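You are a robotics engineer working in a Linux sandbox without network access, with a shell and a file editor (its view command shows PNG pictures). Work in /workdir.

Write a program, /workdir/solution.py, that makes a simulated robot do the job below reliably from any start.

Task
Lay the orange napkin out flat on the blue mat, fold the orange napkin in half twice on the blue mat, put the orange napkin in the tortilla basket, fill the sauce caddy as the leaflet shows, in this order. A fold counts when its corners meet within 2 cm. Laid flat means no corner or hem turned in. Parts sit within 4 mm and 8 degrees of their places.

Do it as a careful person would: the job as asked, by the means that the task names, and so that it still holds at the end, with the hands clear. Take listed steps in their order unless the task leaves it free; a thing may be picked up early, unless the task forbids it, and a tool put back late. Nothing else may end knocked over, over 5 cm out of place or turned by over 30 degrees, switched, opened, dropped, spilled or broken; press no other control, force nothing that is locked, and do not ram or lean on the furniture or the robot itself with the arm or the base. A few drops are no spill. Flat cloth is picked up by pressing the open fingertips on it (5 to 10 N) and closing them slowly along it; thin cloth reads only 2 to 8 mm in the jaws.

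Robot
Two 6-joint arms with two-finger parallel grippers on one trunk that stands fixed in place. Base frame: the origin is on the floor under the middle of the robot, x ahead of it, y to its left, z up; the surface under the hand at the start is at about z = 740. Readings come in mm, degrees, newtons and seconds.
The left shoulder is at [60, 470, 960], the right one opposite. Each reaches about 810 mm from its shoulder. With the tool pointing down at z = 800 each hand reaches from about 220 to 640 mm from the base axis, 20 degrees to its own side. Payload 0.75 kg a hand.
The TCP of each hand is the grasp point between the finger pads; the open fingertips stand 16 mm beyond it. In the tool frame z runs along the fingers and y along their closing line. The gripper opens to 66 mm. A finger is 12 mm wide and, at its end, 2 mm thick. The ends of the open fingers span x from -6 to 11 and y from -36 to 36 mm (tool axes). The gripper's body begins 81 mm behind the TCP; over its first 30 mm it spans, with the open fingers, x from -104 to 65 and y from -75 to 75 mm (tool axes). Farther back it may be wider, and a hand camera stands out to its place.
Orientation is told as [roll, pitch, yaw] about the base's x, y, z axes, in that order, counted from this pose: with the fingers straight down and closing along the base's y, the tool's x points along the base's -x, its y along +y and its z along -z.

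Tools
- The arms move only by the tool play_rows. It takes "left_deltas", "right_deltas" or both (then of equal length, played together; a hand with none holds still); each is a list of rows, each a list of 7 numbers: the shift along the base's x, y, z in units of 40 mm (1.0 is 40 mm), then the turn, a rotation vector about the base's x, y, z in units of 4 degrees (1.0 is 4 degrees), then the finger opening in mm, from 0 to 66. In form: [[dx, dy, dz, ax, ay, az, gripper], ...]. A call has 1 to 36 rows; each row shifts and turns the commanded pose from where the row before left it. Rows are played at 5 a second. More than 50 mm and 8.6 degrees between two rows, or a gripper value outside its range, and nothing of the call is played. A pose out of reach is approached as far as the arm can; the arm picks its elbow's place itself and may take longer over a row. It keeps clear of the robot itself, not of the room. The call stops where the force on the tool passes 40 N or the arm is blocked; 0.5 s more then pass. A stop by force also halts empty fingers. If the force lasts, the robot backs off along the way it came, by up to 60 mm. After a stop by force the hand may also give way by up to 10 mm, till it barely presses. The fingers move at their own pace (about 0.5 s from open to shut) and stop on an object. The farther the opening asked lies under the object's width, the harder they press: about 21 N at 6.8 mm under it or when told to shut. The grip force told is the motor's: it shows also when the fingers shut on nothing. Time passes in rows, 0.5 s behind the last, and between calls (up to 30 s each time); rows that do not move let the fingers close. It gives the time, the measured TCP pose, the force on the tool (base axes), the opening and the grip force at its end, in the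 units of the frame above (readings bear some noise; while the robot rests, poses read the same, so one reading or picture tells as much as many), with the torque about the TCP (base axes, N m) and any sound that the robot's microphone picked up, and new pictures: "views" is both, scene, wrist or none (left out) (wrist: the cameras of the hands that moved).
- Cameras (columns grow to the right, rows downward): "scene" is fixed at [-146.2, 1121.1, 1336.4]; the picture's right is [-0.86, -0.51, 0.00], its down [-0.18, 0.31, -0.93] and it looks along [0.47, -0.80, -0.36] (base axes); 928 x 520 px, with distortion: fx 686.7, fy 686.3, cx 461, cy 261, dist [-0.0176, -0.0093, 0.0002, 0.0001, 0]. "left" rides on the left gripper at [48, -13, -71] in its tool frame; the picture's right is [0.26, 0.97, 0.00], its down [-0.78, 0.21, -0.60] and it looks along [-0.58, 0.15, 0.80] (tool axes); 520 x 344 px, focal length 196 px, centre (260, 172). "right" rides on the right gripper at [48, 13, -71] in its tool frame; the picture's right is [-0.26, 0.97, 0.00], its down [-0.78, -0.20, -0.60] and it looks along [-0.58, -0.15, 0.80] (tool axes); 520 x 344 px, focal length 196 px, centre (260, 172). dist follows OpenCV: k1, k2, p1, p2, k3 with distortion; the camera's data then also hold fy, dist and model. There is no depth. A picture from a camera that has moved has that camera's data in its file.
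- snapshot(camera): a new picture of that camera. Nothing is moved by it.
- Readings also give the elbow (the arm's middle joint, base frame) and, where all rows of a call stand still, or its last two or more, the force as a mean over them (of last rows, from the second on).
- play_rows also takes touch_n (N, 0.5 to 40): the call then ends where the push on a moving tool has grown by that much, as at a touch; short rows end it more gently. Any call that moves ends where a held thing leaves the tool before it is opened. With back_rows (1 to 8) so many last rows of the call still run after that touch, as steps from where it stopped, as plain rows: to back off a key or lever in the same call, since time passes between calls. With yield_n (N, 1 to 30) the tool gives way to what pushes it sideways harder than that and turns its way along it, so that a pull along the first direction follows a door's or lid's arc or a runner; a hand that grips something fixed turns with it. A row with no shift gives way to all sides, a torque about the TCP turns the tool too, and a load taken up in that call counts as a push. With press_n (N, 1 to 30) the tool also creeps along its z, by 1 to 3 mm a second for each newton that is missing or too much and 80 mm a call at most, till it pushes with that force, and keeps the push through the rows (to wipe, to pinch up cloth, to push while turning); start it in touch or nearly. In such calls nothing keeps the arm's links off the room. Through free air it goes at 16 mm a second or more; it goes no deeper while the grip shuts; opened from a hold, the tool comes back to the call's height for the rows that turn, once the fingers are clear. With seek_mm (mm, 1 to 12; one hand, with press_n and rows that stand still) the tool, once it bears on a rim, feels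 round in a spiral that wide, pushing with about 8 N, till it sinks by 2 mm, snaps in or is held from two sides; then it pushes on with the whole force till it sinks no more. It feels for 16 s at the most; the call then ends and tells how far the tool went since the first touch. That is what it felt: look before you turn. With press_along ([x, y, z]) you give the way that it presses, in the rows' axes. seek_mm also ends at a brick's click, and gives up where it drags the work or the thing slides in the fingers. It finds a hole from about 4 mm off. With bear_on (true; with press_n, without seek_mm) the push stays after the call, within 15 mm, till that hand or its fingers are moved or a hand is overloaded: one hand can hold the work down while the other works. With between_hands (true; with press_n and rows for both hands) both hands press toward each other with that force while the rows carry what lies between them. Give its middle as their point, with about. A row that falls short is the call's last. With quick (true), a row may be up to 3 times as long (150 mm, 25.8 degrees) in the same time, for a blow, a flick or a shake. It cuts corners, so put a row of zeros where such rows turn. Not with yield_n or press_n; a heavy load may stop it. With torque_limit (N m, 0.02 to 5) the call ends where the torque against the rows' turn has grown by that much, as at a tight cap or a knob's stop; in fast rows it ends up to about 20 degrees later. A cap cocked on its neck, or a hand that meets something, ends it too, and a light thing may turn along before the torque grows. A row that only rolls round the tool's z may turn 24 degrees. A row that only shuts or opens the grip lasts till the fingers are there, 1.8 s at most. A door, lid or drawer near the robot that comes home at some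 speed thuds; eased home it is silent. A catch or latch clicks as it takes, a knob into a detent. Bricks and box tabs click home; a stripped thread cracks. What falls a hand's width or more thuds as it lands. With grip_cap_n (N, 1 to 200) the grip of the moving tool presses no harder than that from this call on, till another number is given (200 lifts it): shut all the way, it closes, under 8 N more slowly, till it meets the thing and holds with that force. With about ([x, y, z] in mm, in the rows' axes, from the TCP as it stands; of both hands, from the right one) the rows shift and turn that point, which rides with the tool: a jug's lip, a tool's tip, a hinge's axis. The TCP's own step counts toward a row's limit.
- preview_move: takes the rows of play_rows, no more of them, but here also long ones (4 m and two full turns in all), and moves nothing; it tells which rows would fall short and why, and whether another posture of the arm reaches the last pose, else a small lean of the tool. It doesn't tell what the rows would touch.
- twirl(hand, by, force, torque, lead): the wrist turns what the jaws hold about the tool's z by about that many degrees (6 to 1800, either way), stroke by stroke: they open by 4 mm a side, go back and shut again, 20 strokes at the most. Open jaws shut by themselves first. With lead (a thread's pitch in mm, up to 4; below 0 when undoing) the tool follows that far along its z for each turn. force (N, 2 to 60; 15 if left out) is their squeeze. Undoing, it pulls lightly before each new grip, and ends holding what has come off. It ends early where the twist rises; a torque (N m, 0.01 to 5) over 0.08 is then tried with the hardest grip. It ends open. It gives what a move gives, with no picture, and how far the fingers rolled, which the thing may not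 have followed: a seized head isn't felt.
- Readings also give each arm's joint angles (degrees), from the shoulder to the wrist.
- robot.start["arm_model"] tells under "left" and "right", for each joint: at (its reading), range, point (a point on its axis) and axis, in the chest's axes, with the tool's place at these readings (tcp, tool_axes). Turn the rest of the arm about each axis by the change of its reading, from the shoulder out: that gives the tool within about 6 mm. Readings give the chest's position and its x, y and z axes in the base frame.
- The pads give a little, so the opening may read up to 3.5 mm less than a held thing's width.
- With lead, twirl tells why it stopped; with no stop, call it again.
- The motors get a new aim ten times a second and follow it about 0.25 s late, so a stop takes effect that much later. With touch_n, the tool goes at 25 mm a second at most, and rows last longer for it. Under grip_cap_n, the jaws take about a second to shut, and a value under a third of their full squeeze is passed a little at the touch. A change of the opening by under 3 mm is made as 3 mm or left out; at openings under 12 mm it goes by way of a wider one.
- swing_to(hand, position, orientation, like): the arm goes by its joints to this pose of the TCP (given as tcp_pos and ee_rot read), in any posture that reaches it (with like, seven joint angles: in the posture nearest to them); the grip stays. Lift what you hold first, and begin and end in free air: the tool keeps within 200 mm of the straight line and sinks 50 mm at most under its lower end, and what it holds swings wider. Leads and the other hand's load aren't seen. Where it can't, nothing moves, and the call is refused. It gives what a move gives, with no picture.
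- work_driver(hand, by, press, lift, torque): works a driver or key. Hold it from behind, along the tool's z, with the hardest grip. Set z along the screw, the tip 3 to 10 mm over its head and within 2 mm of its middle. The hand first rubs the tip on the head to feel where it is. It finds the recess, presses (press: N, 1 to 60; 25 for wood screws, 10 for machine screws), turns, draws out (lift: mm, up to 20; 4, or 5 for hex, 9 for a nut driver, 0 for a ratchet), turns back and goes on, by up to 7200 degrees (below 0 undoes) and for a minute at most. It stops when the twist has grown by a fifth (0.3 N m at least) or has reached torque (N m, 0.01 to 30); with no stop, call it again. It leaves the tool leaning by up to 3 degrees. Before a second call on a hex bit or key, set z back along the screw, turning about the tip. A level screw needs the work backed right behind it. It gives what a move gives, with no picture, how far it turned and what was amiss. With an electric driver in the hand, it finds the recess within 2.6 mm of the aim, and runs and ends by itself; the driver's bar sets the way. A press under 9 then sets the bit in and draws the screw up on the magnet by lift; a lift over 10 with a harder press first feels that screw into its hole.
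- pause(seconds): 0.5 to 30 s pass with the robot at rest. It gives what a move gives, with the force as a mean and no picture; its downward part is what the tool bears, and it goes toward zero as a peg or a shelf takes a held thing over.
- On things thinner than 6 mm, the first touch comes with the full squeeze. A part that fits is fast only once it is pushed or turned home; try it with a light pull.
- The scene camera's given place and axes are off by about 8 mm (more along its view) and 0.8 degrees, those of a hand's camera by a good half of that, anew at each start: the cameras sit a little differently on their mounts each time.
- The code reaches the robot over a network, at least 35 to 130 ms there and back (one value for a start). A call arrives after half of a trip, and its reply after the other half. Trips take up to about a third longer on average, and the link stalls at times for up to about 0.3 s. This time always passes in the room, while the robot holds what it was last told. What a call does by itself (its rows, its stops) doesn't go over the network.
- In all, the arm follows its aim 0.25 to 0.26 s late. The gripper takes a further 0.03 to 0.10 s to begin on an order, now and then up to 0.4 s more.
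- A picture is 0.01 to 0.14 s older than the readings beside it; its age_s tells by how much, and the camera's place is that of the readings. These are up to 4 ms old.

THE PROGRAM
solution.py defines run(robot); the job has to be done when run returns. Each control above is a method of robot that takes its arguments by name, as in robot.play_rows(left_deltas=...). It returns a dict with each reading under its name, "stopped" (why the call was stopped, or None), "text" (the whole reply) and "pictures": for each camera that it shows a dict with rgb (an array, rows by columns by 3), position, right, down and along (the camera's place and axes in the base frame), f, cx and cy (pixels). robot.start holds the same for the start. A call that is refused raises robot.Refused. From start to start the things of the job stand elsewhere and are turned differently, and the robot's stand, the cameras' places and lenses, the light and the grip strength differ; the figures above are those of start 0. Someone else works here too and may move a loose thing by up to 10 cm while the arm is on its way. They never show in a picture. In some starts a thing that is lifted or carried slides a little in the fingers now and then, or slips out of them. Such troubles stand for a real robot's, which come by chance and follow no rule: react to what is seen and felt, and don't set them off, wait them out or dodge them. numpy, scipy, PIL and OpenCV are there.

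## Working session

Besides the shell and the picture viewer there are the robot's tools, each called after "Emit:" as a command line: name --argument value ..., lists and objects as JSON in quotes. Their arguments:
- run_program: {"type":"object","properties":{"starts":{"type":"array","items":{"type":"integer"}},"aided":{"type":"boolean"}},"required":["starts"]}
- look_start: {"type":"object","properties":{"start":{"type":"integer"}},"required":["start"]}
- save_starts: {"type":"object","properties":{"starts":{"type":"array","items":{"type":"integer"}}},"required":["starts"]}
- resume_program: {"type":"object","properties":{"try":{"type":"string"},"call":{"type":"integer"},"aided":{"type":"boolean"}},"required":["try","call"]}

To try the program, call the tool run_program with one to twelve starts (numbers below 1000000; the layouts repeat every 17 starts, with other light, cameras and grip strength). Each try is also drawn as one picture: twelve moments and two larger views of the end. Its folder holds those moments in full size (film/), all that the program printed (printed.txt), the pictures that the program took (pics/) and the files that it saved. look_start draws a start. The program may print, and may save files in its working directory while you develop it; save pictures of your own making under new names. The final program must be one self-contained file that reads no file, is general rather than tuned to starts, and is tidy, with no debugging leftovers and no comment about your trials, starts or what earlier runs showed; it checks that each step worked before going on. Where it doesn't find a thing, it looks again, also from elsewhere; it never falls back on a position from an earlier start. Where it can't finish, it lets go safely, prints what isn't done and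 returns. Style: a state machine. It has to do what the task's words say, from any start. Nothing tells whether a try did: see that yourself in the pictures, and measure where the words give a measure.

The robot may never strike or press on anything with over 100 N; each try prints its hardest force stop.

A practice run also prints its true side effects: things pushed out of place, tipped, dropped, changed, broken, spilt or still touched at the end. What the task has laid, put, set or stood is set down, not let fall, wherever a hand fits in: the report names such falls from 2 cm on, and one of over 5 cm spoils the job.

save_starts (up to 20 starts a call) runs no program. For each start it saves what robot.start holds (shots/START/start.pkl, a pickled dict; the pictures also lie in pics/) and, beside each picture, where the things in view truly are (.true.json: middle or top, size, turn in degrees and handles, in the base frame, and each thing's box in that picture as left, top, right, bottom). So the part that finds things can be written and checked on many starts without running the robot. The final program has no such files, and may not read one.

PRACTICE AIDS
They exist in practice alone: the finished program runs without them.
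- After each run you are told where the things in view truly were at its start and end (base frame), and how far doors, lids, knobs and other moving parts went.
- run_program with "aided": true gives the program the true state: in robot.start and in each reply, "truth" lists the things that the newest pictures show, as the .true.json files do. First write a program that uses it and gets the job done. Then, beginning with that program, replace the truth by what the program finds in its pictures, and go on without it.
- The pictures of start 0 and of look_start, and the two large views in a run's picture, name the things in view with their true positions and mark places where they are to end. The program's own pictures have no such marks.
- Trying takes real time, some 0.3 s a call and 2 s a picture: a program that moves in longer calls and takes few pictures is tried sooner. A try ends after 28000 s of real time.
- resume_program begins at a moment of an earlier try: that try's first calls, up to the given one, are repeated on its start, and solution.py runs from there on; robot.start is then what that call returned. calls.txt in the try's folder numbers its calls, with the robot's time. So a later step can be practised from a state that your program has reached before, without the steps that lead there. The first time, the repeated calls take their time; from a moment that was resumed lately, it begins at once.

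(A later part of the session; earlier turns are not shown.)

Emit:
run_program --starts '[117,118,119,120,121,122,123,124,125,126,127,128]' --aided true

```text
start 117: the program ran to its end; ended at 652 s after 397 calls; force stops 0; side effects: none; picture: runs/061_start117/film.png
truly, at the start (base frame, mm): orange napkin middle [643.0, 284.0, 755.0], its own corners [[594.0, 369.0, 754.0], [592.0, 254.0, 742.0], [688.0, 274.0, 764.0], [708.0, 354.0, 741.0]], 29% lying open; blue mat top [435.0, -25.0, 742.0], turned -90.0 degrees; tortilla basket top [338.0, 355.0, 745.0], turned -91.0 degrees; sauce caddy middle [597.0, -484.0, 770.0], turned 72.0 degrees; red sauce bottle middle [370.0, -333.0, 801.0], turned 55.0 degrees; green sauce bottle middle [542.0, -324.0, 801.0], turned -66.0 degrees; yellow sauce bottle middle [385.0, -418.0, 801.0], turned 54.0 degrees; salt shaker middle [459.0, -296.0, 774.0], turned 16.0 degrees; pepper shaker middle [313.0, -534.0, 774.0], turned -6.0 degrees; chili shaker middle [273.0, -296.0, 774.0], turned 11.0 degrees
truly, at the end (base frame, mm): orange napkin middle [454.0, 33.0, 752.0], its own corners [[519.0, 158.0, 743.0], [338.0, -17.0, 751.0], [326.0, 31.0, 749.0], [548.0, 144.0, 763.0]], 37% lying open; blue mat top [435.0, -25.0, 742.0], turned -90.0 degrees; tortilla basket top [338.0, 355.0, 745.0], turned -91.0 degrees; sauce caddy middle [597.0, -484.0, 770.0], turned 72.0 degrees; red sauce bottle middle [370.0, -333.0, 801.0], turned 55.0 degrees; green sauce bottle middle [542.0, -324.0, 801.0], turned -66.0 degrees; yellow sauce bottle middle [385.0, -418.0, 801.0], turned 54.0 degrees; salt shaker middle [459.0, -296.0, 774.0], turned 16.0 degrees; pepper shaker middle [313.0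, -534.0, 774.0], turned -6.0 degrees; chili shaker middle [273.0, -296.0, 774.0], turned 11.0 degrees; tortilla basket middle [338.0, 355.0, 757.0], turned -91.0 degrees
fold_once 12 308.4 P[286,292,292,296,406,418] D418 o0.98
fold_twice 12 338.6 P[5,6,290,294,296,300] D300 o0.5
fold_twice 12 422.9 P[4,9,287,289,290,292] D292 o0.5
put_away 12 508.8 P[1,6,7,8,9,14] D14 o0.26
Stopped: time. Not done: lay the napkin out flat; fold the napkin in half twice; put the napkin in the basket; fill the sauce caddy.

start 118: the program ran to its end; ended at 304 s after 179 calls; force stops 0; side effects: none; picture: runs/061_start118/film.png
truly, at the start (base frame, mm): orange napkin middle [619.0, 338.0, 756.0], its own corners [[592.0, 433.0, 741.0], [580.0, 301.0, 741.0], [664.0, 345.0, 763.0], [656.0, 404.0, 741.0]], 25% lying open; blue mat top [435.0, -25.0, 742.0], turned -90.0 degrees; tortilla basket top [372.0, 365.0, 745.0], turned -82.0 degrees; sauce caddy middle [593.0, -385.0, 770.0], turned -102.0 degrees; red sauce bottle middle [462.0, -302.0, 801.0], turned 83.0 degrees; green sauce bottle middle [453.0, -372.0, 801.0], turned 111.0 degrees; yellow sauce bottle middle [379.0, -442.0, 801.0], turned 165.0 degrees; salt shaker middle [319.0, -360.0, 774.0], turned -98.0 degrees; pepper shaker middle [262.0, -271.0, 774.0], turned -14.0 degrees; chili shaker middle [264.0, -520.0, 774.0], turned -13.0 degrees; tortilla basket middle [372.0, 365.0, 757.0], turned -82.0 degrees; sauce caddy leaflet middle [807.0, -250.0, 873.0], turned -90.0 degrees
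truly, at the end (base frame, mm): orange napkin middle [376.0, 352.0, 750.0], its own corners [[336.0, 261.0, 749.0], [333.0, 274.0, 752.0], [325.0, 260.0, 746.0], [332.0, 262.0, 749.0]], 26% lying open; blue mat top [435.0, -25.0, 742.0], turned -90.0 degrees; tortilla basket top [372.0, 365.0, 745.0], turned -82.0 degrees; sauce caddy middle [593.0, -385.0, 770.0], turned -102.0 degrees; red sauce bottle middle [462.0, -302.0, 801.0], turned 83.0 degrees; green sauce bottle middle [453.0, -372.0, 801.0], turned 111.0 degrees; yellow sauce bottle middle [379.0, -442.0, 801.0], turned 165.0 degrees; salt shaker middle [319.0, -360.0, 774.0], turned -98.0 degrees; pepper shaker middle [262.0, -271.0, 774.0], turned -14.0 degrees; chili shaker middle [264.0, -520.0, 774.0], turned -13.0 degrees; tortilla basket middle [372.0, 365.0, 757.0], turned -82.0 degrees
fold_once 5 155.3 P[289,290,293,297,412,415] D415 o0.98
fold_twice 5 183.5 P[4,8,292,296,299,303] D303 o0.5
put_away 5 267.6 P[2,3,4,5,8,8] D10 o0.26
BASKET 5 301.6 P[4,7,11,12,13,16] D17 o0.26
Stopped: enough. Not done: fill the sauce caddy.
Not in the caddy: red bottle, green bottle, yellow bottle, salt shaker, pepper shaker, chili shaker.

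start 119: the program ran to its end; ended at 386 s after 243 calls; force stops 0; side effects: none; picture: runs/061_start119/film.png
truly, at the start (base frame, mm): orange napkin middle [616.0, 375.0, 756.0], its own corners [[530.0, 439.0, 758.0], [594.0, 327.0, 742.0], [627.0, 339.0, 783.0], [661.0, 456.0, 741.0]], 29% lying open; blue mat top [435.0, -25.0, 742.0], turned -90.0 degrees; tortilla basket top [364.0, 324.0, 745.0], turned -99.0 degrees; sauce caddy middle [503.0, -440.0, 770.0], turned -93.0 degrees; red sauce bottle middle [370.0, -510.0, 801.0], turned -91.0 degrees; green sauce bottle middle [376.0, -275.0, 801.0], turned -39.0 degrees; yellow sauce bottle middle [331.0, -442.0, 801.0], turned -48.0 degrees; salt shaker middle [441.0, -279.0, 774.0], turned 178.0 degrees; pepper shaker middle [265.0, -353.0, 774.0], turned -121.0 degrees; chili shaker middle [279.0, -272.0, 774.0], turned -51.0 degrees; tortilla basket middle [364.0, 324.0, 757.0], turned -99.0 degrees
truly, at the end (base frame, mm): orange napkin middle [367.0, 319.0, 750.0], its own corners [[301.0, 247.0, 754.0], [305.0, 245.0, 755.0], [302.0, 241.0, 746.0], [302.0, 264.0, 763.0]], 25% lying open; blue mat top [435.0, -25.0, 742.0], turned -90.0 degrees; tortilla basket top [364.0, 324.0, 745.0], turned -99.0 degrees; sauce caddy middle [503.0, -440.0, 770.0], turned -93.0 degrees; red sauce bottle middle [370.0, -510.0, 801.0], turned -91.0 degrees; green sauce bottle middle [376.0, -275.0, 801.0], turned -39.0 degrees; yellow sauce bottle middle [331.0, -442.0, 801.0], turned -48.0 degrees; salt shaker middle [441.0, -279.0, 774.0], turned 178.0 degrees; pepper shaker middle [265.0, -353.0, 774.0], turned -121.0 degrees; chili shaker middle [279.0, -272.0, 774.0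], turned -51.0 degrees; tortilla basket middle [364.0, 324.0, 757.0], turned -99.0 degrees
fold_once 4 148.2 P[271,284,291,295,400,406] D406 o0.97
fold_twice 4 182.4 P[5,8,286,290,294,298] D298 o0.5
fold_twice 4 257.9 P[5,9,271,273,280,282] D282 o0.49
put_away 4 349.7 P[2,5,7,8,8,8] D17 o0.26
BASKET 4 383.3 P[4,5,6,17,19,23] D29 o0.25
Stopped: enough. Not done: fill the sauce caddy.
Not in the caddy: red bottle, green bottle, yellow bottle, salt shaker, pepper shaker, chili shaker.

start 120: the program ran to its end; ended at 657 s after 403 calls; force stops 0; side effects: none; picture: runs/061_start120/film.png
truly, at the start (base frame, mm): orange napkin middle [632.0, 350.0, 757.0], its own corners [[578.0, 420.0, 750.0], [616.0, 300.0, 742.0], [625.0, 305.0, 773.0], [661.0, 452.0, 741.0]], 29% lying open; blue mat top [435.0, -25.0, 742.0], turned -90.0 degrees; tortilla basket top [371.0, 336.0, 745.0], turned -105.0 degrees; sauce caddy middle [524.0, -326.0, 770.0], turned 4.0 degrees; red sauce bottle middle [431.0, -456.0, 801.0], turned -97.0 degrees; green sauce bottle middle [525.0, -538.0, 801.0], turned -116.0 degrees; yellow sauce bottle middle [304.0, -421.0, 801.0], turned -2.0 degrees; salt shaker middle [319.0, -536.0, 774.0], turned -150.0 degrees; pepper shaker middle [358.0, -344.0, 774.0], turned -111.0 degrees; chili shaker middle [305.0, -280.0, 774.0], turned 34.0 degrees; sauce caddy leaflet middle [766.0, -216.0, 873.0], turned -89.0 degrees; tortilla basket middle [371.0, 336.0, 757.0], turned -105.0 degrees
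truly, at the end (base frame, mm): orange napkin middle [373.0, 330.0, 748.0], its own corners [[299.0, 271.0, 751.0], [304.0, 257.0, 750.0], [303.0, 261.0, 749.0], [315.0, 272.0, 748.0]], 26% lying open; blue mat top [435.0, -25.0, 742.0], turned -90.0 degrees; tortilla basket top [371.0, 336.0, 745.0], turned -105.0 degrees; sauce caddy middle [524.0, -326.0, 770.0], turned 4.0 degrees; red sauce bottle middle [431.0, -456.0, 801.0], turned -97.0 degrees; green sauce bottle middle [525.0, -538.0, 801.0], turned -116.0 degrees; yellow sauce bottle middle [304.0, -421.0, 801.0], turned -2.0 degrees; salt shaker middle [319.0, -536.0, 774.0], turned -150.0 degrees; pepper shaker middle [358.0, -344.0, 774.0], turned -111.0 degrees; chili shaker middle [305.0, -280.0, 774.0], turned 34.0 degrees; tortilla basket middle [371.0, 336.0, 757.0], turned -105.0 degrees
fold_once 7 218.6 P[286,287,293,294,409,412] D412 o0.98
fold_twice 7 247.8 P[6,9,284,289,293,298] D298 o0.5
fold_twice 7 326.9 P[15,17,258,271,275,288] D288 o0.49
fold_twice 7 337.4 P[15,17,258,271,275,288] D288 o0.49
fold_once 14 490.2 P[283,288,292,293,405,413] D413 o0.98
fold_twice 14 525.5 P[6,11,284,290,294,300] D300 o0.49
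put_away 14 621.6 P[2,7,7,16,19,21] D21 o0.26
Stopped: time. Not done: fill the sauce caddy.
Not in the caddy: red bottle, green bottle, yellow bottle, salt shaker, pepper shaker, chili shaker.

start 121: the program ran to its end; ended at 401 s after 225 calls; force stops 0; side effects: none; picture: runs/061_start121/film.png
truly, at the start (base frame, mm): orange napkin middle [658.0, 301.0, 759.0], its own corners [[594.0, 377.0, 741.0], [626.0, 243.0, 742.0], [650.0, 278.0, 783.0], [682.0, 394.0, 741.0]], 28% lying open; blue mat top [435.0, -25.0, 742.0], turned -90.0 degrees; tortilla basket top [391.0, 338.0, 745.0], turned -95.0 degrees; sauce caddy middle [577.0, -348.0, 770.0], turned 163.0 degrees; red sauce bottle middle [299.0, -459.0, 801.0], turned -44.0 degrees; green sauce bottle middle [379.0, -415.0, 801.0], turned 96.0 degrees; yellow sauce bottle middle [410.0, -481.0, 801.0], turned 113.0 degrees; salt shaker middle [354.0, -280.0, 774.0], turned 141.0 degrees; pepper shaker middle [391.0, -574.0, 774.0], turned -77.0 degrees; chili shaker middle [345.0, -347.0, 774.0], turned -110.0 degrees; tortilla basket middle [391.0, 338.0, 757.0], turned -95.0 degrees
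truly, at the end (base frame, mm): orange napkin middle [390.0, 335.0, 750.0], its own corners [[325.0, 263.0, 751.0], [330.0, 268.0, 760.0], [322.0, 267.0, 755.0], [322.0, 278.0, 764.0]], 26% lying open; blue mat top [435.0, -25.0, 742.0], turned -90.0 degrees; tortilla basket top [391.0, 338.0, 745.0], turned -95.0 degrees; sauce caddy middle [577.0, -348.0, 770.0], turned 163.0 degrees; red sauce bottle middle [299.0, -459.0, 801.0], turned -44.0 degrees; green sauce bottle middle [379.0, -415.0, 801.0], turned 96.0 degrees; yellow sauce bottle middle [410.0, -481.0, 801.0], turned 113.0 degrees; salt shaker middle [354.0, -280.0, 774.0], turned 141.0 degrees; pepper shaker middle [391.0, -574.0, 774.0], turned -77.0 degrees; chili shaker middle [345.0, -347.0, 774.0], turned -110.0 degrees; tortilla basket middle [391.0, 338.0, 757.0], turned -95.0 degrees
fold_once 9 255.0 P[287,291,292,296,412,412] D412 o1.0
fold_twice 9 280.7 P[5,7,289,290,292,293] D293 o0.5
put_away 9 371.4 P[1,6,8,8,10,10] D14 o0.26
BASKET 9 398.8 P[5,7,8,11,13,15] D20 o0.26
Stopped: enough. Not done: fill the sauce caddy.
Not in the caddy: red bottle, green bottle, yellow bottle, salt shaker, pepper shaker, chili shaker.

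start 122: the program ran to its end; ended at 561 s after 329 calls; force stops 0; side effects: none; picture: runs/061_start122/film.png
truly, at the start (base frame, mm): orange napkin middle [608.0, 341.0, 755.0], its own corners [[545.0, 407.0, 753.0], [573.0, 300.0, 742.0], [632.0, 326.0, 776.0], [664.0, 443.0, 741.0]], 30% lying open; blue mat top [435.0, -25.0, 742.0], turned -90.0 degrees; tortilla basket top [381.0, 372.0, 745.0], turned -80.0 degrees; sauce caddy middle [553.0, -352.0, 770.0], turned 159.0 degrees; red sauce bottle middle [340.0, -475.0, 801.0], turned 148.0 degrees; green sauce bottle middle [444.0, -530.0, 801.0], turned -116.0 degrees; yellow sauce bottle middle [399.0, -369.0, 801.0], turned -98.0 degrees; salt shaker middle [322.0, -407.0, 774.0], turned -176.0 degrees; pepper shaker middle [357.0, -552.0, 774.0], turned -170.0 degrees; chili shaker middle [324.0, -325.0, 774.0], turned -133.0 degrees; tortilla basket middle [381.0, 372.0, 757.0], turned -80.0 degrees
truly, at the end (base frame, mm): orange napkin middle [371.0, 380.0, 752.0], its own corners [[314.0, 302.0, 746.0], [318.0, 311.0, 758.0], [315.0, 293.0, 754.0], [315.0, 305.0, 751.0]], 24% lying open; blue mat top [435.0, -25.0, 742.0], turned -90.0 degrees; tortilla basket top [381.0, 372.0, 745.0], turned -80.0 degrees; sauce caddy middle [553.0, -352.0, 770.0], turned 159.0 degrees; red sauce bottle middle [340.0, -475.0, 801.0], turned 148.0 degrees; green sauce bottle middle [444.0, -530.0, 801.0], turned -116.0 degrees; yellow sauce bottle middle [399.0, -369.0, 801.0], turned -98.0 degrees; salt shaker middle [322.0, -407.0, 774.0], turned -176.0 degrees; pepper shaker middle [357.0, -552.0, 774.0], turned -170.0 degrees; chili shaker middle [324.0, -325.0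, 774.0], turned -133.0 degrees; tortilla basket middle [381.0, 372.0, 757.0], turned -80.0 degrees
fold_once 12 403.0 P[292,292,292,293,408,419] D419 o1.0
fold_twice 12 437.9 P[6,9,284,290,293,299] D299 o0.5
put_away 12 524.7 P[3,4,5,12,15,15] D16 o0.26
BASKET 12 558.8 P[3,7,9,10,12,18] D19 o0.24
Stopped: enough. Not done: fill the sauce caddy.
Not in the caddy: red bottle, green bottle, yellow bottle, salt shaker, pepper shaker, chili shaker.

start 123: the program ran to its end; ended at 464 s after 287 calls; force stops 0; side effects: none; picture: runs/061_start123/film.png
truly, at the start (base frame, mm): orange napkin middle [628.0, 335.0, 756.0], its own corners [[582.0, 427.0, 751.0], [574.0, 306.0, 741.0], [659.0, 315.0, 768.0], [690.0, 407.0, 741.0]], 29% lying open; blue mat top [435.0, -25.0, 742.0], turned -90.0 degrees; tortilla basket top [395.0, 329.0, 745.0], turned -85.0 degrees; sauce caddy middle [588.0, -372.0, 770.0], turned 93.0 degrees; red sauce bottle middle [245.0, -315.0, 801.0], turned -98.0 degrees; green sauce bottle middle [287.0, -498.0, 801.0], turned 110.0 degrees; yellow sauce bottle middle [373.0, -406.0, 801.0], turned -167.0 degrees; salt shaker middle [387.0, -318.0, 774.0], turned 5.0 degrees; pepper shaker middle [408.0, -506.0, 774.0], turned 126.0 degrees; chili shaker middle [289.0, -431.0, 774.0], turned 150.0 degrees; tortilla basket middle [395.0, 329.0, 757.0], turned -85.0 degrees
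truly, at the end (base frame, mm): orange napkin middle [388.0, 327.0, 750.0], its own corners [[336.0, 246.0, 747.0], [328.0, 249.0, 754.0], [323.0, 250.0, 749.0], [343.0, 261.0, 768.0]], 25% lying open; blue mat top [435.0, -25.0, 742.0], turned -90.0 degrees; tortilla basket top [395.0, 329.0, 745.0], turned -85.0 degrees; sauce caddy middle [588.0, -372.0, 770.0], turned 93.0 degrees; red sauce bottle middle [245.0, -315.0, 801.0], turned -98.0 degrees; green sauce bottle middle [287.0, -498.0, 801.0], turned 110.0 degrees; yellow sauce bottle middle [373.0, -406.0, 801.0], turned -167.0 degrees; salt shaker middle [387.0, -318.0, 774.0], turned 5.0 degrees; pepper shaker middle [408.0, -506.0, 774.0], turned 126.0 degrees; chili shaker middle [289.0, -431.0, 774.0], turned 150.0 degrees; tortilla basket middle [395.0, 329.0, 757.0], turned -85.0 degrees
fold_once 7 233.8 P[269,275,289,291,388,407] D407 o0.95
fold_twice 7 261.3 P[4,14,285,287,298,300] D300 o0.51
fold_twice 7 327.2 P[11,14,269,274,283,288] D288 o0.49
put_away 7 428.2 P[5,7,11,13,14,18] D27 o0.26
BASKET 7 461.4 P[5,9,14,17,19,23] D30 o0.25
Stopped: enough. Not done: fill the sauce caddy.
Not in the caddy: red bottle, green bottle, yellow bottle, salt shaker, pepper shaker, chili shaker.

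start 124: the program ran to its end; ended at 505 s after 305 calls; force stops 0; side effects: none; picture: runs/061_start124/film.png
truly, at the start (base frame, mm): orange napkin middle [660.0, 346.0, 754.0], its own corners [[591.0, 413.0, 753.0], [617.0, 298.0, 742.0], [687.0, 347.0, 767.0], [697.0, 459.0, 741.0]], 31% lying open; blue mat top [435.0, -25.0, 742.0], turned -90.0 degrees; tortilla basket top [377.0, 340.0, 745.0], turned -77.0 degrees; sauce caddy middle [558.0, -382.0, 770.0], turned -143.0 degrees; red sauce bottle middle [395.0, -304.0, 801.0], turned -168.0 degrees; green sauce bottle middle [258.0, -438.0, 801.0], turned -55.0 degrees; yellow sauce bottle middle [274.0, -525.0, 801.0], turned -81.0 degrees; salt shaker middle [265.0, -368.0, 774.0], turned -20.0 degrees; pepper shaker middle [398.0, -387.0, 774.0], turned 160.0 degrees; chili shaker middle [303.0, -277.0, 774.0], turned -26.0 degrees; tortilla basket middle [377.0, 340.0, 757.0], turned -77.0 degrees; sauce caddy leaflet middle [795.0, -200.0, 873.0], turned -88.0 degrees
truly, at the end (base frame, mm): orange napkin middle [370.0, 336.0, 749.0], its own corners [[311.0, 255.0, 751.0], [311.0, 257.0, 752.0], [312.0, 264.0, 756.0], [312.0, 255.0, 749.0]], 25% lying open; blue mat top [435.0, -25.0, 742.0], turned -90.0 degrees; tortilla basket top [377.0, 340.0, 745.0], turned -77.0 degrees; sauce caddy middle [558.0, -382.0, 770.0], turned -143.0 degrees; red sauce bottle middle [395.0, -304.0, 801.0], turned -168.0 degrees; green sauce bottle middle [258.0, -438.0, 801.0], turned -55.0 degrees; yellow sauce bottle middle [274.0, -525.0, 801.0], turned -81.0 degrees; salt shaker middle [265.0, -368.0, 774.0], turned -20.0 degrees; pepper shaker middle [398.0, -387.0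, 774.0], turned 160.0 degrees; chili shaker middle [303.0, -277.0, 774.0], turned -26.0 degrees; tortilla basket middle [377.0, 340.0, 757.0], turned -77.0 degrees
fold_once 9 288.6 P[273,280,290,297,403,403] D403 o0.96
fold_twice 9 318.2 P[4,5,290,294,295,299] D299 o0.5
fold_twice 9 382.6 P[3,10,282,285,291,294] D294 o0.52
put_away 9 469.3 P[1,3,4,5,5,7] D10 o0.26
BASKET 9 502.6 P[1,2,2,7,9,9] D11 o0.25
Stopped: enough. Not done: fill the sauce caddy.
Not in the caddy: red bottle, green bottle, yellow bottle, salt shaker, pepper shaker, chili shaker.

start 125: the program ran to its end; ended at 671 s after 335 calls; force stops 0; side effects: none; picture: runs/061_start125/film.png
truly, at the start (base frame, mm): orange napkin middle [645.0, 225.0, 755.0], its own corners [[578.0, 315.0, 753.0], [599.0, 180.0, 742.0], [637.0, 208.0, 782.0], [689.0, 306.0, 741.0]], 29% lying open; blue mat top [485.0, -75.0, 742.0], turned -90.0 degrees; tortilla basket top [398.0, 312.0, 745.0], turned -95.0 degrees; sauce caddy middle [629.0, -454.0, 770.0], turned 124.0 degrees; red sauce bottle middle [420.0, -589.0, 801.0], turned -160.0 degrees; green sauce bottle middle [484.0, -305.0, 801.0], turned -82.0 degrees; yellow sauce bottle middle [411.0, -353.0, 801.0], turned 119.0 degrees; salt shaker middle [334.0, -353.0, 774.0], turned 61.0 degrees; pepper shaker middle [440.0, -418.0, 774.0], turned -76.0 degrees; chili shaker middle [363.0, -436.0, 774.0], turned -93.0 degrees; tortilla basket middle [398.0, 312.0, 757.0], turned -95.0 degrees
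truly, at the end (base frame, mm): orange napkin middle [543.0, -34.0, 753.0], its own corners [[618.0, -13.0, 742.0], [413.0, -32.0, 742.0], [586.0, -77.0, 749.0], [520.0, -71.0, 754.0]], 32% lying open; blue mat top [485.0, -75.0, 742.0], turned -90.0 degrees; tortilla basket top [398.0, 312.0, 745.0], turned -95.0 degrees; sauce caddy middle [629.0, -454.0, 770.0], turned 124.0 degrees; red sauce bottle middle [420.0, -589.0, 801.0], turned -160.0 degrees; green sauce bottle middle [484.0, -305.0, 801.0], turned -82.0 degrees; yellow sauce bottle middle [411.0, -353.0, 801.0], turned 119.0 degrees; salt shaker middle [334.0, -353.0, 774.0], turned 61.0 degrees; pepper shaker middle [440.0, -418.0, 774.0], turned -76.0 degrees; chili shaker middle [363.0, -436.0, 774.0], turned -93.0 degrees; tortilla basket middle [398.0, 312.0, 757.0], turned -95.0 degrees
fold_once 9 288.2 P[266,276,285,293,386,405] D405 o0.94
fold_twice 9 315.6 P[2,4,293,294,296,297] D297 o0.48
put_away 9 401.4 P[2,3,5,5,6,7] D13 o0.26
Stopped: time. Not done: lay the napkin out flat; fold the napkin in half twice; put the napkin in the basket; fill the sauce caddy.

start 126: the program ran to its end; ended at 902 s after 563 calls; force stops 0; side effects: none; picture: runs/061_start126/film.png
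truly, at the start (base frame, mm): orange napkin middle [664.0, 321.0, 757.0], its own corners [[572.0, 371.0, 752.0], [631.0, 256.0, 742.0], [662.0, 281.0, 772.0], [686.0, 397.0, 741.0]], 29% lying open; blue mat top [485.0, -75.0, 742.0], turned -90.0 degrees; tortilla basket top [396.0, 308.0, 745.0], turned -89.0 degrees; sauce caddy middle [626.0, -377.0, 771.0], turned 51.0 degrees; red sauce bottle middle [320.0, -448.0, 801.0], turned -134.0 degrees; green sauce bottle middle [533.0, -607.0, 801.0], turned 72.0 degrees; yellow sauce bottle middle [419.0, -385.0, 801.0], turned -6.0 degrees; salt shaker middle [372.0, -513.0, 774.0], turned -80.0 degrees; pepper shaker middle [424.0, -324.0, 774.0], turned -47.0 degrees; chili shaker middle [330.0, -320.0, 774.0], turned -116.0 degrees; tortilla basket middle [396.0, 308.0, 757.0], turned -89.0 degrees
truly, at the end (base frame, mm): orange napkin middle [394.0, 308.0, 750.0], its own corners [[343.0, 228.0, 757.0], [338.0, 231.0, 759.0], [336.0, 242.0, 772.0], [339.0, 235.0, 746.0]], 25% lying open; blue mat top [485.0, -75.0, 742.0], turned -90.0 degrees; tortilla basket top [396.0, 308.0, 745.0], turned -89.0 degrees; sauce caddy middle [626.0, -377.0, 771.0], turned 51.0 degrees; red sauce bottle middle [320.0, -448.0, 801.0], turned -134.0 degrees; green sauce bottle middle [533.0, -607.0, 801.0], turned 72.0 degrees; yellow sauce bottle middle [419.0, -385.0, 801.0], turned -6.0 degrees; salt shaker middle [372.0, -513.0, 774.0], turned -80.0 degrees; pepper shaker middle [424.0, -324.0, 774.0], turned -47.0 degrees; chili shaker middle [330.0, -320.0, 774.0], turned -116.0 degrees; tortilla basket middle [396.0, 308.0, 757.0], turned -89.0 degrees
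fold_once 24 610.3 P[266,282,284,291,395,399] D399 o0.96
fold_twice 24 641.3 P[4,14,275,277,288,290] D291 o0.5
fold_twice 24 715.5 P[3,15,260,263,275,278] D278 o0.49
fold_twice 24 785.4 P[2,22,254,255,276,277] D277 o0.49
put_away 24 867.6 P[2,3,4,5,6,8] D26 o0.26
Stopped: time. Not done: fill the sauce caddy.
Not in the caddy: red bottle, green bottle, yellow bottle, salt shaker, pepper shaker, chili shaker.

start 127: the program ran to its end; ended at 384 s after 233 calls; force stops 0; side effects: none; picture: runs/061_start127/film.png
truly, at the start (base frame, mm): orange napkin middle [626.0, 364.0, 756.0], its own corners [[557.0, 454.0, 742.0], [585.0, 319.0, 742.0], [622.0, 336.0, 773.0], [665.0, 454.0, 741.0]], 30% lying open; blue mat top [435.0, -25.0, 742.0], turned -90.0 degrees; tortilla basket top [368.0, 312.0, 745.0], turned -91.0 degrees; sauce caddy middle [560.0, -482.0, 770.0], turned -28.0 degrees; red sauce bottle middle [383.0, -451.0, 801.0], turned -119.0 degrees; green sauce bottle middle [457.0, -310.0, 801.0], turned 29.0 degrees; yellow sauce bottle middle [313.0, -526.0, 801.0], turned 104.0 degrees; salt shaker middle [339.0, -305.0, 774.0], turned -1.0 degrees; pepper shaker middle [377.0, -372.0, 774.0], turned -42.0 degrees; chili shaker middle [278.0, -416.0, 774.0], turned 71.0 degrees; tortilla basket middle [368.0, 312.0, 757.0], turned -91.0 degrees
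truly, at the end (base frame, mm): orange napkin middle [360.0, 310.0, 749.0], its own corners [[289.0, 249.0, 747.0], [294.0, 233.0, 749.0], [297.0, 234.0, 749.0], [295.0, 241.0, 746.0]], 25% lying open; blue mat top [435.0, -25.0, 742.0], turned -90.0 degrees; tortilla basket top [368.0, 312.0, 745.0], turned -91.0 degrees; sauce caddy middle [560.0, -482.0, 770.0], turned -28.0 degrees; red sauce bottle middle [383.0, -451.0, 801.0], turned -119.0 degrees; green sauce bottle middle [457.0, -310.0, 801.0], turned 29.0 degrees; yellow sauce bottle middle [313.0, -526.0, 801.0], turned 104.0 degrees; salt shaker middle [339.0, -305.0, 774.0], turned -1.0 degrees; pepper shaker middle [377.0, -372.0, 774.0], turned -42.0 degrees; chili shaker middle [278.0, -416.0, 774.0], turned 71.0 degrees; tortilla basket middle [368.0, 312.0, 757.0], turned -91.0 degrees
fold_once 7 233.9 P[287,288,292,295,409,413] D413 o0.99
fold_twice 7 258.5 P[4,4,291,293,295,297] D297 o0.5
put_away 7 355.6 P[2,3,4,4,5,7] D8 o0.27
BASKET 7 381.6 P[3,7,8,10,17,17] D17 o0.25
Stopped: enough. Not done: fill the sauce caddy.
Not in the caddy: red bottle, green bottle, yellow bottle, salt shaker, pepper shaker, chili shaker.

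start 128: the program ran to its end; ended at 547 s after 339 calls; force stops 0; side effects: none; picture: runs/061_start128/film.png
truly, at the start (base frame, mm): orange napkin middle [587.0, 296.0, 753.0], its own corners [[525.0, 366.0, 755.0], [542.0, 254.0, 742.0], [633.0, 287.0, 770.0], [664.0, 394.0, 741.0]], 32% lying open; blue mat top [435.0, -25.0, 742.0], turned -90.0 degrees; tortilla basket top [365.0, 345.0, 745.0], turned -99.0 degrees; sauce caddy middle [468.0, -459.0, 770.0], turned -111.0 degrees; red sauce bottle middle [327.0, -444.0, 801.0], turned -94.0 degrees; green sauce bottle middle [504.0, -286.0, 801.0], turned -124.0 degrees; yellow sauce bottle middle [268.0, -276.0, 801.0], turned -46.0 degrees; salt shaker middle [249.0, -380.0, 774.0], turned -177.0 degrees; pepper shaker middle [261.0, -466.0, 774.0], turned 154.0 degrees; chili shaker middle [319.0, -373.0, 774.0], turned -65.0 degrees; tortilla basket middle [365.0, 345.0, 757.0], turned -99.0 degrees; sauce caddy leaflet middle [752.0, -238.0, 873.0], turned -105.0 degrees
truly, at the end (base frame, mm): orange napkin middle [368.0, 348.0, 750.0], its own corners [[308.0, 274.0, 750.0], [303.0, 277.0, 751.0], [301.0, 272.0, 749.0], [313.0, 271.0, 752.0]], 25% lying open; blue mat top [435.0, -25.0, 742.0], turned -90.0 degrees; tortilla basket top [365.0, 345.0, 745.0], turned -99.0 degrees; sauce caddy middle [468.0, -459.0, 770.0], turned -111.0 degrees; red sauce bottle middle [327.0, -444.0, 801.0], turned -94.0 degrees; green sauce bottle middle [504.0, -286.0, 801.0], turned -124.0 degrees; yellow sauce bottle middle [268.0, -276.0, 801.0], turned -46.0 degrees; salt shaker middle [249.0, -380.0, 774.0], turned -177.0 degrees; pepper shaker middle [261.0,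 -466.0, 774.0], turned 154.0 degrees; chili shaker middle [319.0, -373.0, 774.0], turned -65.0 degrees; tortilla basket middle [365.0, 345.0, 757.0], turned -99.0 degrees
fold_once 7 247.4 P[288,289,291,297,409,414] D414 o0.98
fold_twice 7 280.2 P[5,5,292,294,297,299] D299 o0.5
fold_twice 7 346.6 P[3,7,286,286,292,292] D292 o0.5
fold_twice 7 414.5 P[5,6,282,283,285,286] D286 o0.5
put_away 7 511.0 P[4,4,10,13,14,18] D18 o0.26
BASKET 7 544.6 P[5,6,6,7,12,12] D12 o0.25
Stopped: enough. Not done: fill the sauce caddy.
Not in the caddy: red bottle, green bottle, yellow bottle, salt shaker, pepper shaker, chili shaker.
```

```bash
cd /workdir; python3 dev/t80.py 061; echo; python3 dev/ev.py 061 $(seq 117 128) fold | sed 's/strips\[[^]]*\] N\[[^]]*\]\[[^]]*\] //g'; grep -h -c sags runs/061*/dev.txt | tr '\n' ' '; grep -h sags runs/061*/dev.txt | cut -c12- | tr '\n' ' '
```

```text
061/117 z[1, 4, 13, 1] H L[2,6]z1 R[3,4]z1 L[-8,-3]z4 R[-3,2]z1 | Q14 [[6,6],[0,0],[-6,0],[0,0]] n[6,5] B43 [[8,1],[4,-3],[-4,-1],[-28,25]]
061/118 z[1, 4, 12, 1] H L[-2,-4]z4 R[4,-7]z1 | Q8 [[-6,2],[-1,0],[1,-2],[2,0]] n[8,4] B16 [[-9,0],[-1,0],[2,-1],[1,12]] n[12,12]
061/119 z[7, 5, 19, 10] H L[3,-4]z7 R[1,-8]z15 L[5,2]z9 R[-1,-9]z14 | Q8 [[-1,2],[5,-3],[-3,-2],[1,3]] n[4,6] B23 [[1,-5],[3,-1],[-1,1],[-3,18]] n[4,12]
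061/120 z[1, 6, 1, 1] H L[-3,9]z4 R[3,-5]z3 L[4,17]z1 R[7,-13]z3 L[4,17]z1 R[7,-13]z3 
061/120 z[1, 4, 14, 1] H L[5,10]z1 R[0,6]z1 | Q21 [[10,14],[-2,3],[1,-3],[-1,-3]] n[2,2] B19 [[8,9],[-1,-4],[1,-8],[-7,4]] n[0,12]
061/121 z[3, 9, 11, 1] H L[4,-3]z5 R[7,-1]z5 | Q10 [[2,4],[7,2],[-2,-2],[-2,-3]] n[6,5] B15 [[2,-5],[6,1],[-2,-1],[-3,10]] n[4,9]
061/122 z[1, 10, 3, 6] H L[1,-6]z7 R[-2,-9]z8 | Q15 [[1,2],[-1,2],[-4,-12],[1,-2]] n[2,9] B18 [[-1,-1],[1,1],[-2,-10],[5,7]] n[0,12]
061/123 z[1, 14, 10, 16] H L[4,-2]z4 R[-4,-13]z19 L[10,5]z2 R[-2,-14]z19 | Q18 [[-7,2],[-3,-1],[3,-6],[11,1]] n[10,4] B23 [[-9,1],[-4,-1],[4,-5],[12,10]] n[10,6]
061/124 z[6, 12, 11, 1] H L[-1,4]z8 R[2,5]z4 L[-1,3]z8 R[-4,9]z5 | Q7 [[0,4],[1,-1],[-2,1],[0,-3]] n[4,4] B9 [[0,-1],[-1,-1],[0,1],[2,8]] n[4,10]
061/125 z[1, 14, 12, 2] H L[3,3]z7 R[-2,-1]z11 | Q7 [[2,3],[-3,-1],[-2,-3],[2,1]] n[3,5] B15 [[-2,7],[0,-7],[2,-8],[0,7]] n[34,12]
061/126 z[13, 16, 6, 9] H L[5,13]z17 R[4,2]z20 L[1,15]z16 R[0,-3]z22 L[3,22]z15 R[-2,-1]z20 | Q8 [[1,5],[0,-3],[-3,0],[0,0]] n[6,8] B16 [[0,2],[4,-5],[0,-2],[-2,9]] n[3,13]
061/127 z[2, 9, 13, 1] H L[3,2]z8 R[-2,4]z4 | Q7 [[0,4],[0,0],[0,-3],[-3,0]] n[2,4] B17 [[0,4],[2,-4],[0,-4],[-6,12]] n[-2,13]
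061/128 z[1, 5, 4, 1] H L[1,-5]z2 R[-5,-2]z2 L[-3,-6]z1 R[-3,0]z2 L[5,1]z1 R[-5,3]z2 | Q18 [[-7,6],[-3,4],[3,-4],[6,-5]] n[9,2] B12 [[-4,-2],[-3,3],[3,1],[8,-1]] n[6,0]
--- 117 
  fold_once#184 Ll0,-0 Lr0,0 NN [205:50 h5,6] 
  fold_twice#205 strips[16,15,2,0] Ll4,-0 Ll-1,2 ridge21.8[0.3,-0.6] strips[0,2,2,0] took0.0[-2.4,-1.2,0.6] [267:50 h4,9] 
  fold_twice#267 strips[16,16,0,0] Ll4,1 Ll-1,-0 ridge22.1[1.8,-0.6] strips[0,0,2,0] took1.9[-1.6,1.5,-0.5] Lr-0,-0 rN+ bare100.0,w1.9 [330:25 q14] 
  put_away#330 lS+ [343:28 b43]
--- 118 
  fold_once#89 Ll0,1 Lr-1,1 NN [107:50 h4,8] 
  fold_twice#107 strips[14,14,3,4] Ll1,1 ridge23.0[0.3,-0.3] strips[2,3,2,2] took2.8[0.7,0.9,-0.9] Lr-0,0 rN+ bare100.0,w2.8 [164:25 q8] 
  put_away#164 lS+ [179:26 b16]
--- 119 
  fold_once#83 Ll-3,-2 Lr-1,1 Ll-0,2 Lr-2,1 NN [108:50 h5,8] 
  fold_twice#108 strips[14,15,2,5] Ll0,-2 ridge23.2[1.9,1.0] strips[1,2,2,1] took2.0[-0.4,-0.1,-0.4] [164:49 h5,9] 
  fold_twice#164 strips[12,14,3,4] Ll-1,-2 ridge22.8[2.8,1.6] strips[2,2,4,3] took2.5[-0.3,-0.8,0.4] Lr3,5 Lr2,1 rN+ bare100.0,w2.5 [228:25 q8] 
  put_away#228 lS+ [243:24 b23]
--- 120 
  fold_once#118 Ll-0,1 Lr2,-4 Lr-2,2 NN [139:51 h6,9] 
  fold_twice#139 strips[17,18,4,1] Ll-0,1 ridge21.5[0.9,-0.5] strips[2,3,4,2] took2.0[-1.3,-2.2,0.4] [195:50 h15,17] 
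  fold_twice#195 strips[2,2,10,8] [202:50 h15,17] 
  fold_twice#202 strips[2,3,10,9] 
  fold_once#289 Ll-3,-3 Lr-1,0 Ll2,4 Lr-2,-1 Ll1,-0 Lr-0,2 NN [318:51 h6,11] 
  fold_twice#318 strips[15,16,4,2] Ll1,-1 ridge20.3[2.6,0.5] strips[2,1,2,3] took2.6[1.5,-2.5,0.0] Lr2,4 Lr-1,-1 rN+ bare100.0,w2.6 [388:25 q21] 
  put_away#388 lS+ [403:25 b19]
--- 121 
  fold_once#139 Ll-1,-0 Lr-2,0 NN [155:50 h5,7] 
  fold_twice#155 strips[12,12,0,3] Ll0,-1 ridge21.6[2.1,0.4] strips[1,1,2,6] took3.5[2.1,-0.3,-0.8] Lr0,-1 rN+ bare100.0,w3.2 [212:26 q10] 
  put_away#212 lS+ [225:25 b15]
--- 122 
  fold_once#228 Ll-3,-1 Lr3,-2 Ll1,0 Lr-0,-1 NN [253:51 h6,9] 
  fold_twice#253 strips[16,15,0,3] Ll-0,4 Ll0,1 ridge20.3[0.8,-3.2] strips[2,0,2,4] took2.1[2.4,2.9,-1.0] Lr0,4 Lr-1,2 rN+ bare100.0,w2.1 [314:25 q15] 
  put_away#314 lS+ [329:24 b18]
--- 123 
  fold_once#134 Ll1,-0 Lr-1,1 NN [153:51 h4,14] 
  fold_twice#153 strips[13,16,4,4] Ll-0,0 ridge21.8[1.0,-1.2] strips[2,1,2,0] took1.8[-0.1,-1.4,-0.3] [200:50 h11,14] 
  fold_twice#201 strips[14,16,6,3] Ll1,2 ridge22.8[0.7,-3.6] strips[2,1,3,2] took2.8[1.3,0.9,-0.5] Lr-1,-2 Lr-1,1 rN+ bare100.0,w2.8 [272:26 q18] 
  put_away#272 lS+ [287:25 b23]
--- 124 
  fold_once#160 Ll3,1 Lr-1,-0 Ll1,2 Lr-0,1 NN [183:51 h4,5] 
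  fold_twice#183 strips[16,15,2,4] Ll0,1 ridge20.8[-1.0,-1.6] strips[2,2,4,4] took0.0[-1.1,-2.3,-0.4] [229:51 h3,10] 
  fold_twice#230 strips[16,14,2,4] Ll-1,0 ridge20.0[1.2,0.3] strips[2,2,3,5] took2.4[-2.4,-1.6,-0.2] Lr4,6 Lr0,0 rN+ bare100.0,w2.4 [290:25 q7] 
  put_away#290 lS+ [305:25 b9]
--- 125 
  fold_once#146 Ll0,1 Lr-0,-0 NN [164:49 h2,4] 
  fold_twice#164 strips[16,16,1,1] Ll-1,-2 ridge21.8[2.3,-1.1] strips[1,2,1,1] took2.9[-0.3,0.1,0.2] Lr-1,2 rN+ bare100.0,w2.9 [222:25 q7] 
  put_away#222 lS+ [236:25 b15]
--- 126 
  fold_once#344 Ll-4,-3 Lr-1,1 Ll2,1 Lr-1,1 NN [368:50 h4,14] 
  fold_twice#368 strips[16,17,2,1] Ll-1,0 ridge20.8[0.1,-1.8] strips[2,2,3,2] took1.7[-0.4,-0.4,0.5] [427:49 h3,15] 
  fold_twice#428 strips[16,16,4,1] Ll-4,-3 Ll-0,-3 ridge22.4[5.3,-0.5] strips[2,2,2,8] took1.7[-1.3,-0.3,-0.2] [485:49 h2,22] 
  fold_twice#486 strips[16,15,6,4] Ll-2,-3 ridge21.4[3.1,1.1] strips[2,2,4,3] took2.6[-0.6,1.3,-0.4] Lr-1,5 Lr1,0 rN+ bare100.0,w2.6 [548:26 q8] 
  put_away#548 lS+ [563:24 b16]
--- 127 
  fold_once#132 Ll1,1 Lr-2,0 NN [148:51 h4,4] 
  fold_twice#148 strips[16,16,6,1] Ll0,2 ridge20.3[1.1,-1.0] strips[2,0,3,2] took3.4[0.8,0.3,-0.5] Lr4,7 Lr1,1 rN+ bare100.0,w3.4 [220:26 q7] 
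  put_away#220 lS+ [233:25 b17]
--- 128 
  fold_once#130 Ll-4,-3 Lr0,0 Ll2,-0 Lr1,-0 NN [155:50 h5,5] 
  fold_twice#155 strips[14,16,2,3] Ll1,1 ridge21.3[0.4,-3.6] strips[2,2,1,1] took0.0[1.5,-2.0,0.2] [202:50 h3,7] 
  fold_twice#202 strips[14,14,1,1] Ll0,0 ridge23.2[-0.6,-2.8] strips[2,2,2,0] took0.0[0.2,0.8,-0.4] [252:50 h5,6] 
  fold_twice#253 strips[15,16,2,0] Ll1,-1 ridge23.2[2.4,-3.4] strips[2,2,1,0] took3.4[-0.3,-2.4,0.2] Lr8,0 Lr-2,-0 rN+ bare100.0,w3.4 [324:26 q18] 
  put_away#324 lS+ [339:25 b12]
2 1 2 2 1 1 2 2 1 3 1 3 [3.0,5.0]  [-0.5,4.0]  [2.0,2.0]  [2.0,3.0]  [0.5,0.5]  [1.5,1.5]  [3.5,1.0]  [8.0,3.0]  [2.5,1.0]  [2.5,1.5]  [1.5,0.5]  [3.0,-9.0]  [2.5,1.5]  [1.5,2.5]  [3.0,5.5]  [1.0,5.0]  [1.5,4.5]  [8.0,2.0]  [2.0,0.5]  [-0.0,-0.5]  [0.5,-0.5]  
```

```bash
cd /workdir && wc -l src/*.py && cat dev/build.sh && cat dev/f3.py && grep -n "OPT" src/*.py
```

```text
   328 src/a_core.py
   146 src/b_calib.py
   180 src/c_rig.py
   114 src/d_room.py
   240 src/e_sheet.py
   337 src/f_cloth.py
   407 src/g_napkin.py
   336 src/h_things.py
   417 src/i_caddy.py
   194 src/m_job.py
    92 src/z_dev.py
  2791 total
#!/bin/bash
# build.sh [experiment file] : dev build;  build.sh final : clean build
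cd /workdir
if [ "$1" == final ]; then cat src/[a-y]_*.py | grep -v '# dev$' > solution.py; grep -n 'OPT\|note(' solution.py | grep -v 'def note\|\.note(' ; else cat src/[a-y]_*.py src/z_dev.py $1 > solution.py; fi
python3 -m py_compile solution.py && wc -l solution.py
def redirect(job,name):
    if REC.t>OPT["until"] and name not in("fold_twice","check_basket","check_folded","check_halved","check_caddy","put_away"): raise Trouble('time')
    if OPT['caddy']:
        if name=='spread': return 'take_stock'
        if name=='take_stock' and job.visits[name]>=8 or name=='check_caddy':
            print('caddy',REC.t,job.filler.waiting,job.filler.all_stand(SHIFTS)); OPT['caddy']=False; return 'spread'
        return name
    if name=='take_stock':
        print('BASKET',job.visits['spread'],REC.t,REC.state().split(' ',1)[-1])
        if not OPT.get('whole'): raise Trouble('enough')
    if name in('fold_once','fold_twice','put_away'): print(name,job.visits['spread'],REC.t,REC.state().split(' ',1)[-1])
    return name
def run(robot):
    robot=Rec(robot); v=robot.num
    globals()['RNG']=np.random.default_rng(v)
    OPT.update(caddy=False,whole=False,until=640,lean=30)
    if OPT['caddy']: OPT.update(drop=[list(CRUETS)[v%2],list(CRUETS)[3+v%3]],dropdir=(v*110)%360)
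    job=Job(robot)
    try: return job.run()
    except Exception: robot.say(traceback.format_exc()); print('CRASH',traceback.format_exc()[-300:])
src/f_cloth.py:215:        OPT['first'] = {s: (rig.arms[s].width, rig.reply[s + "_finger_force"], bool(rig.stopped)) for s in grabs}  # dev
src/g_napkin.py:308:        return self.hang_and_lay(stances, self.spines[1], along(ASKEW), -3, OPT['lean'])
src/m_job.py:31:        state = OPT.pop('from', state)  # dev
src/z_dev.py:80:    if f.held.name not in OPT.get('drop',[]): return False
src/z_dev.py:81:    OPT['drop'].remove(f.held.name); rig=f.rig; p=f.held.foot(); d=OPT.get('dropdir',0)
src/z_dev.py:87:OPT=dict(); RNG=np.random.default_rng(0)
src/z_dev.py:91:        REC.mark('pinch',s=s[0],k='SE'[1-isinstance(g,StackGrab)] if isinstance(g,EdgeGrab) else 'N',n=attempt,op=round(g.opening),roll=round(norm(g.roll)),F=PRESS,w=(OPT['first'][s][0],w0[s],rig.arms[s].width),rl=float(np.degrees(np.arcsin(y[2]))),
src/z_dev.py:92:                 par=[float(x) for x in (getattr(g,'depth',0),norm(g.roll),0,0,np.degrees(np.arcsin(-R[2,0])).round())],_st=JOB.st,_first=OPT['first'][s],_pose=t0[s],_point=g.point,_inward=g.inward,_ok=rig.arms[s].width>0.4)
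```

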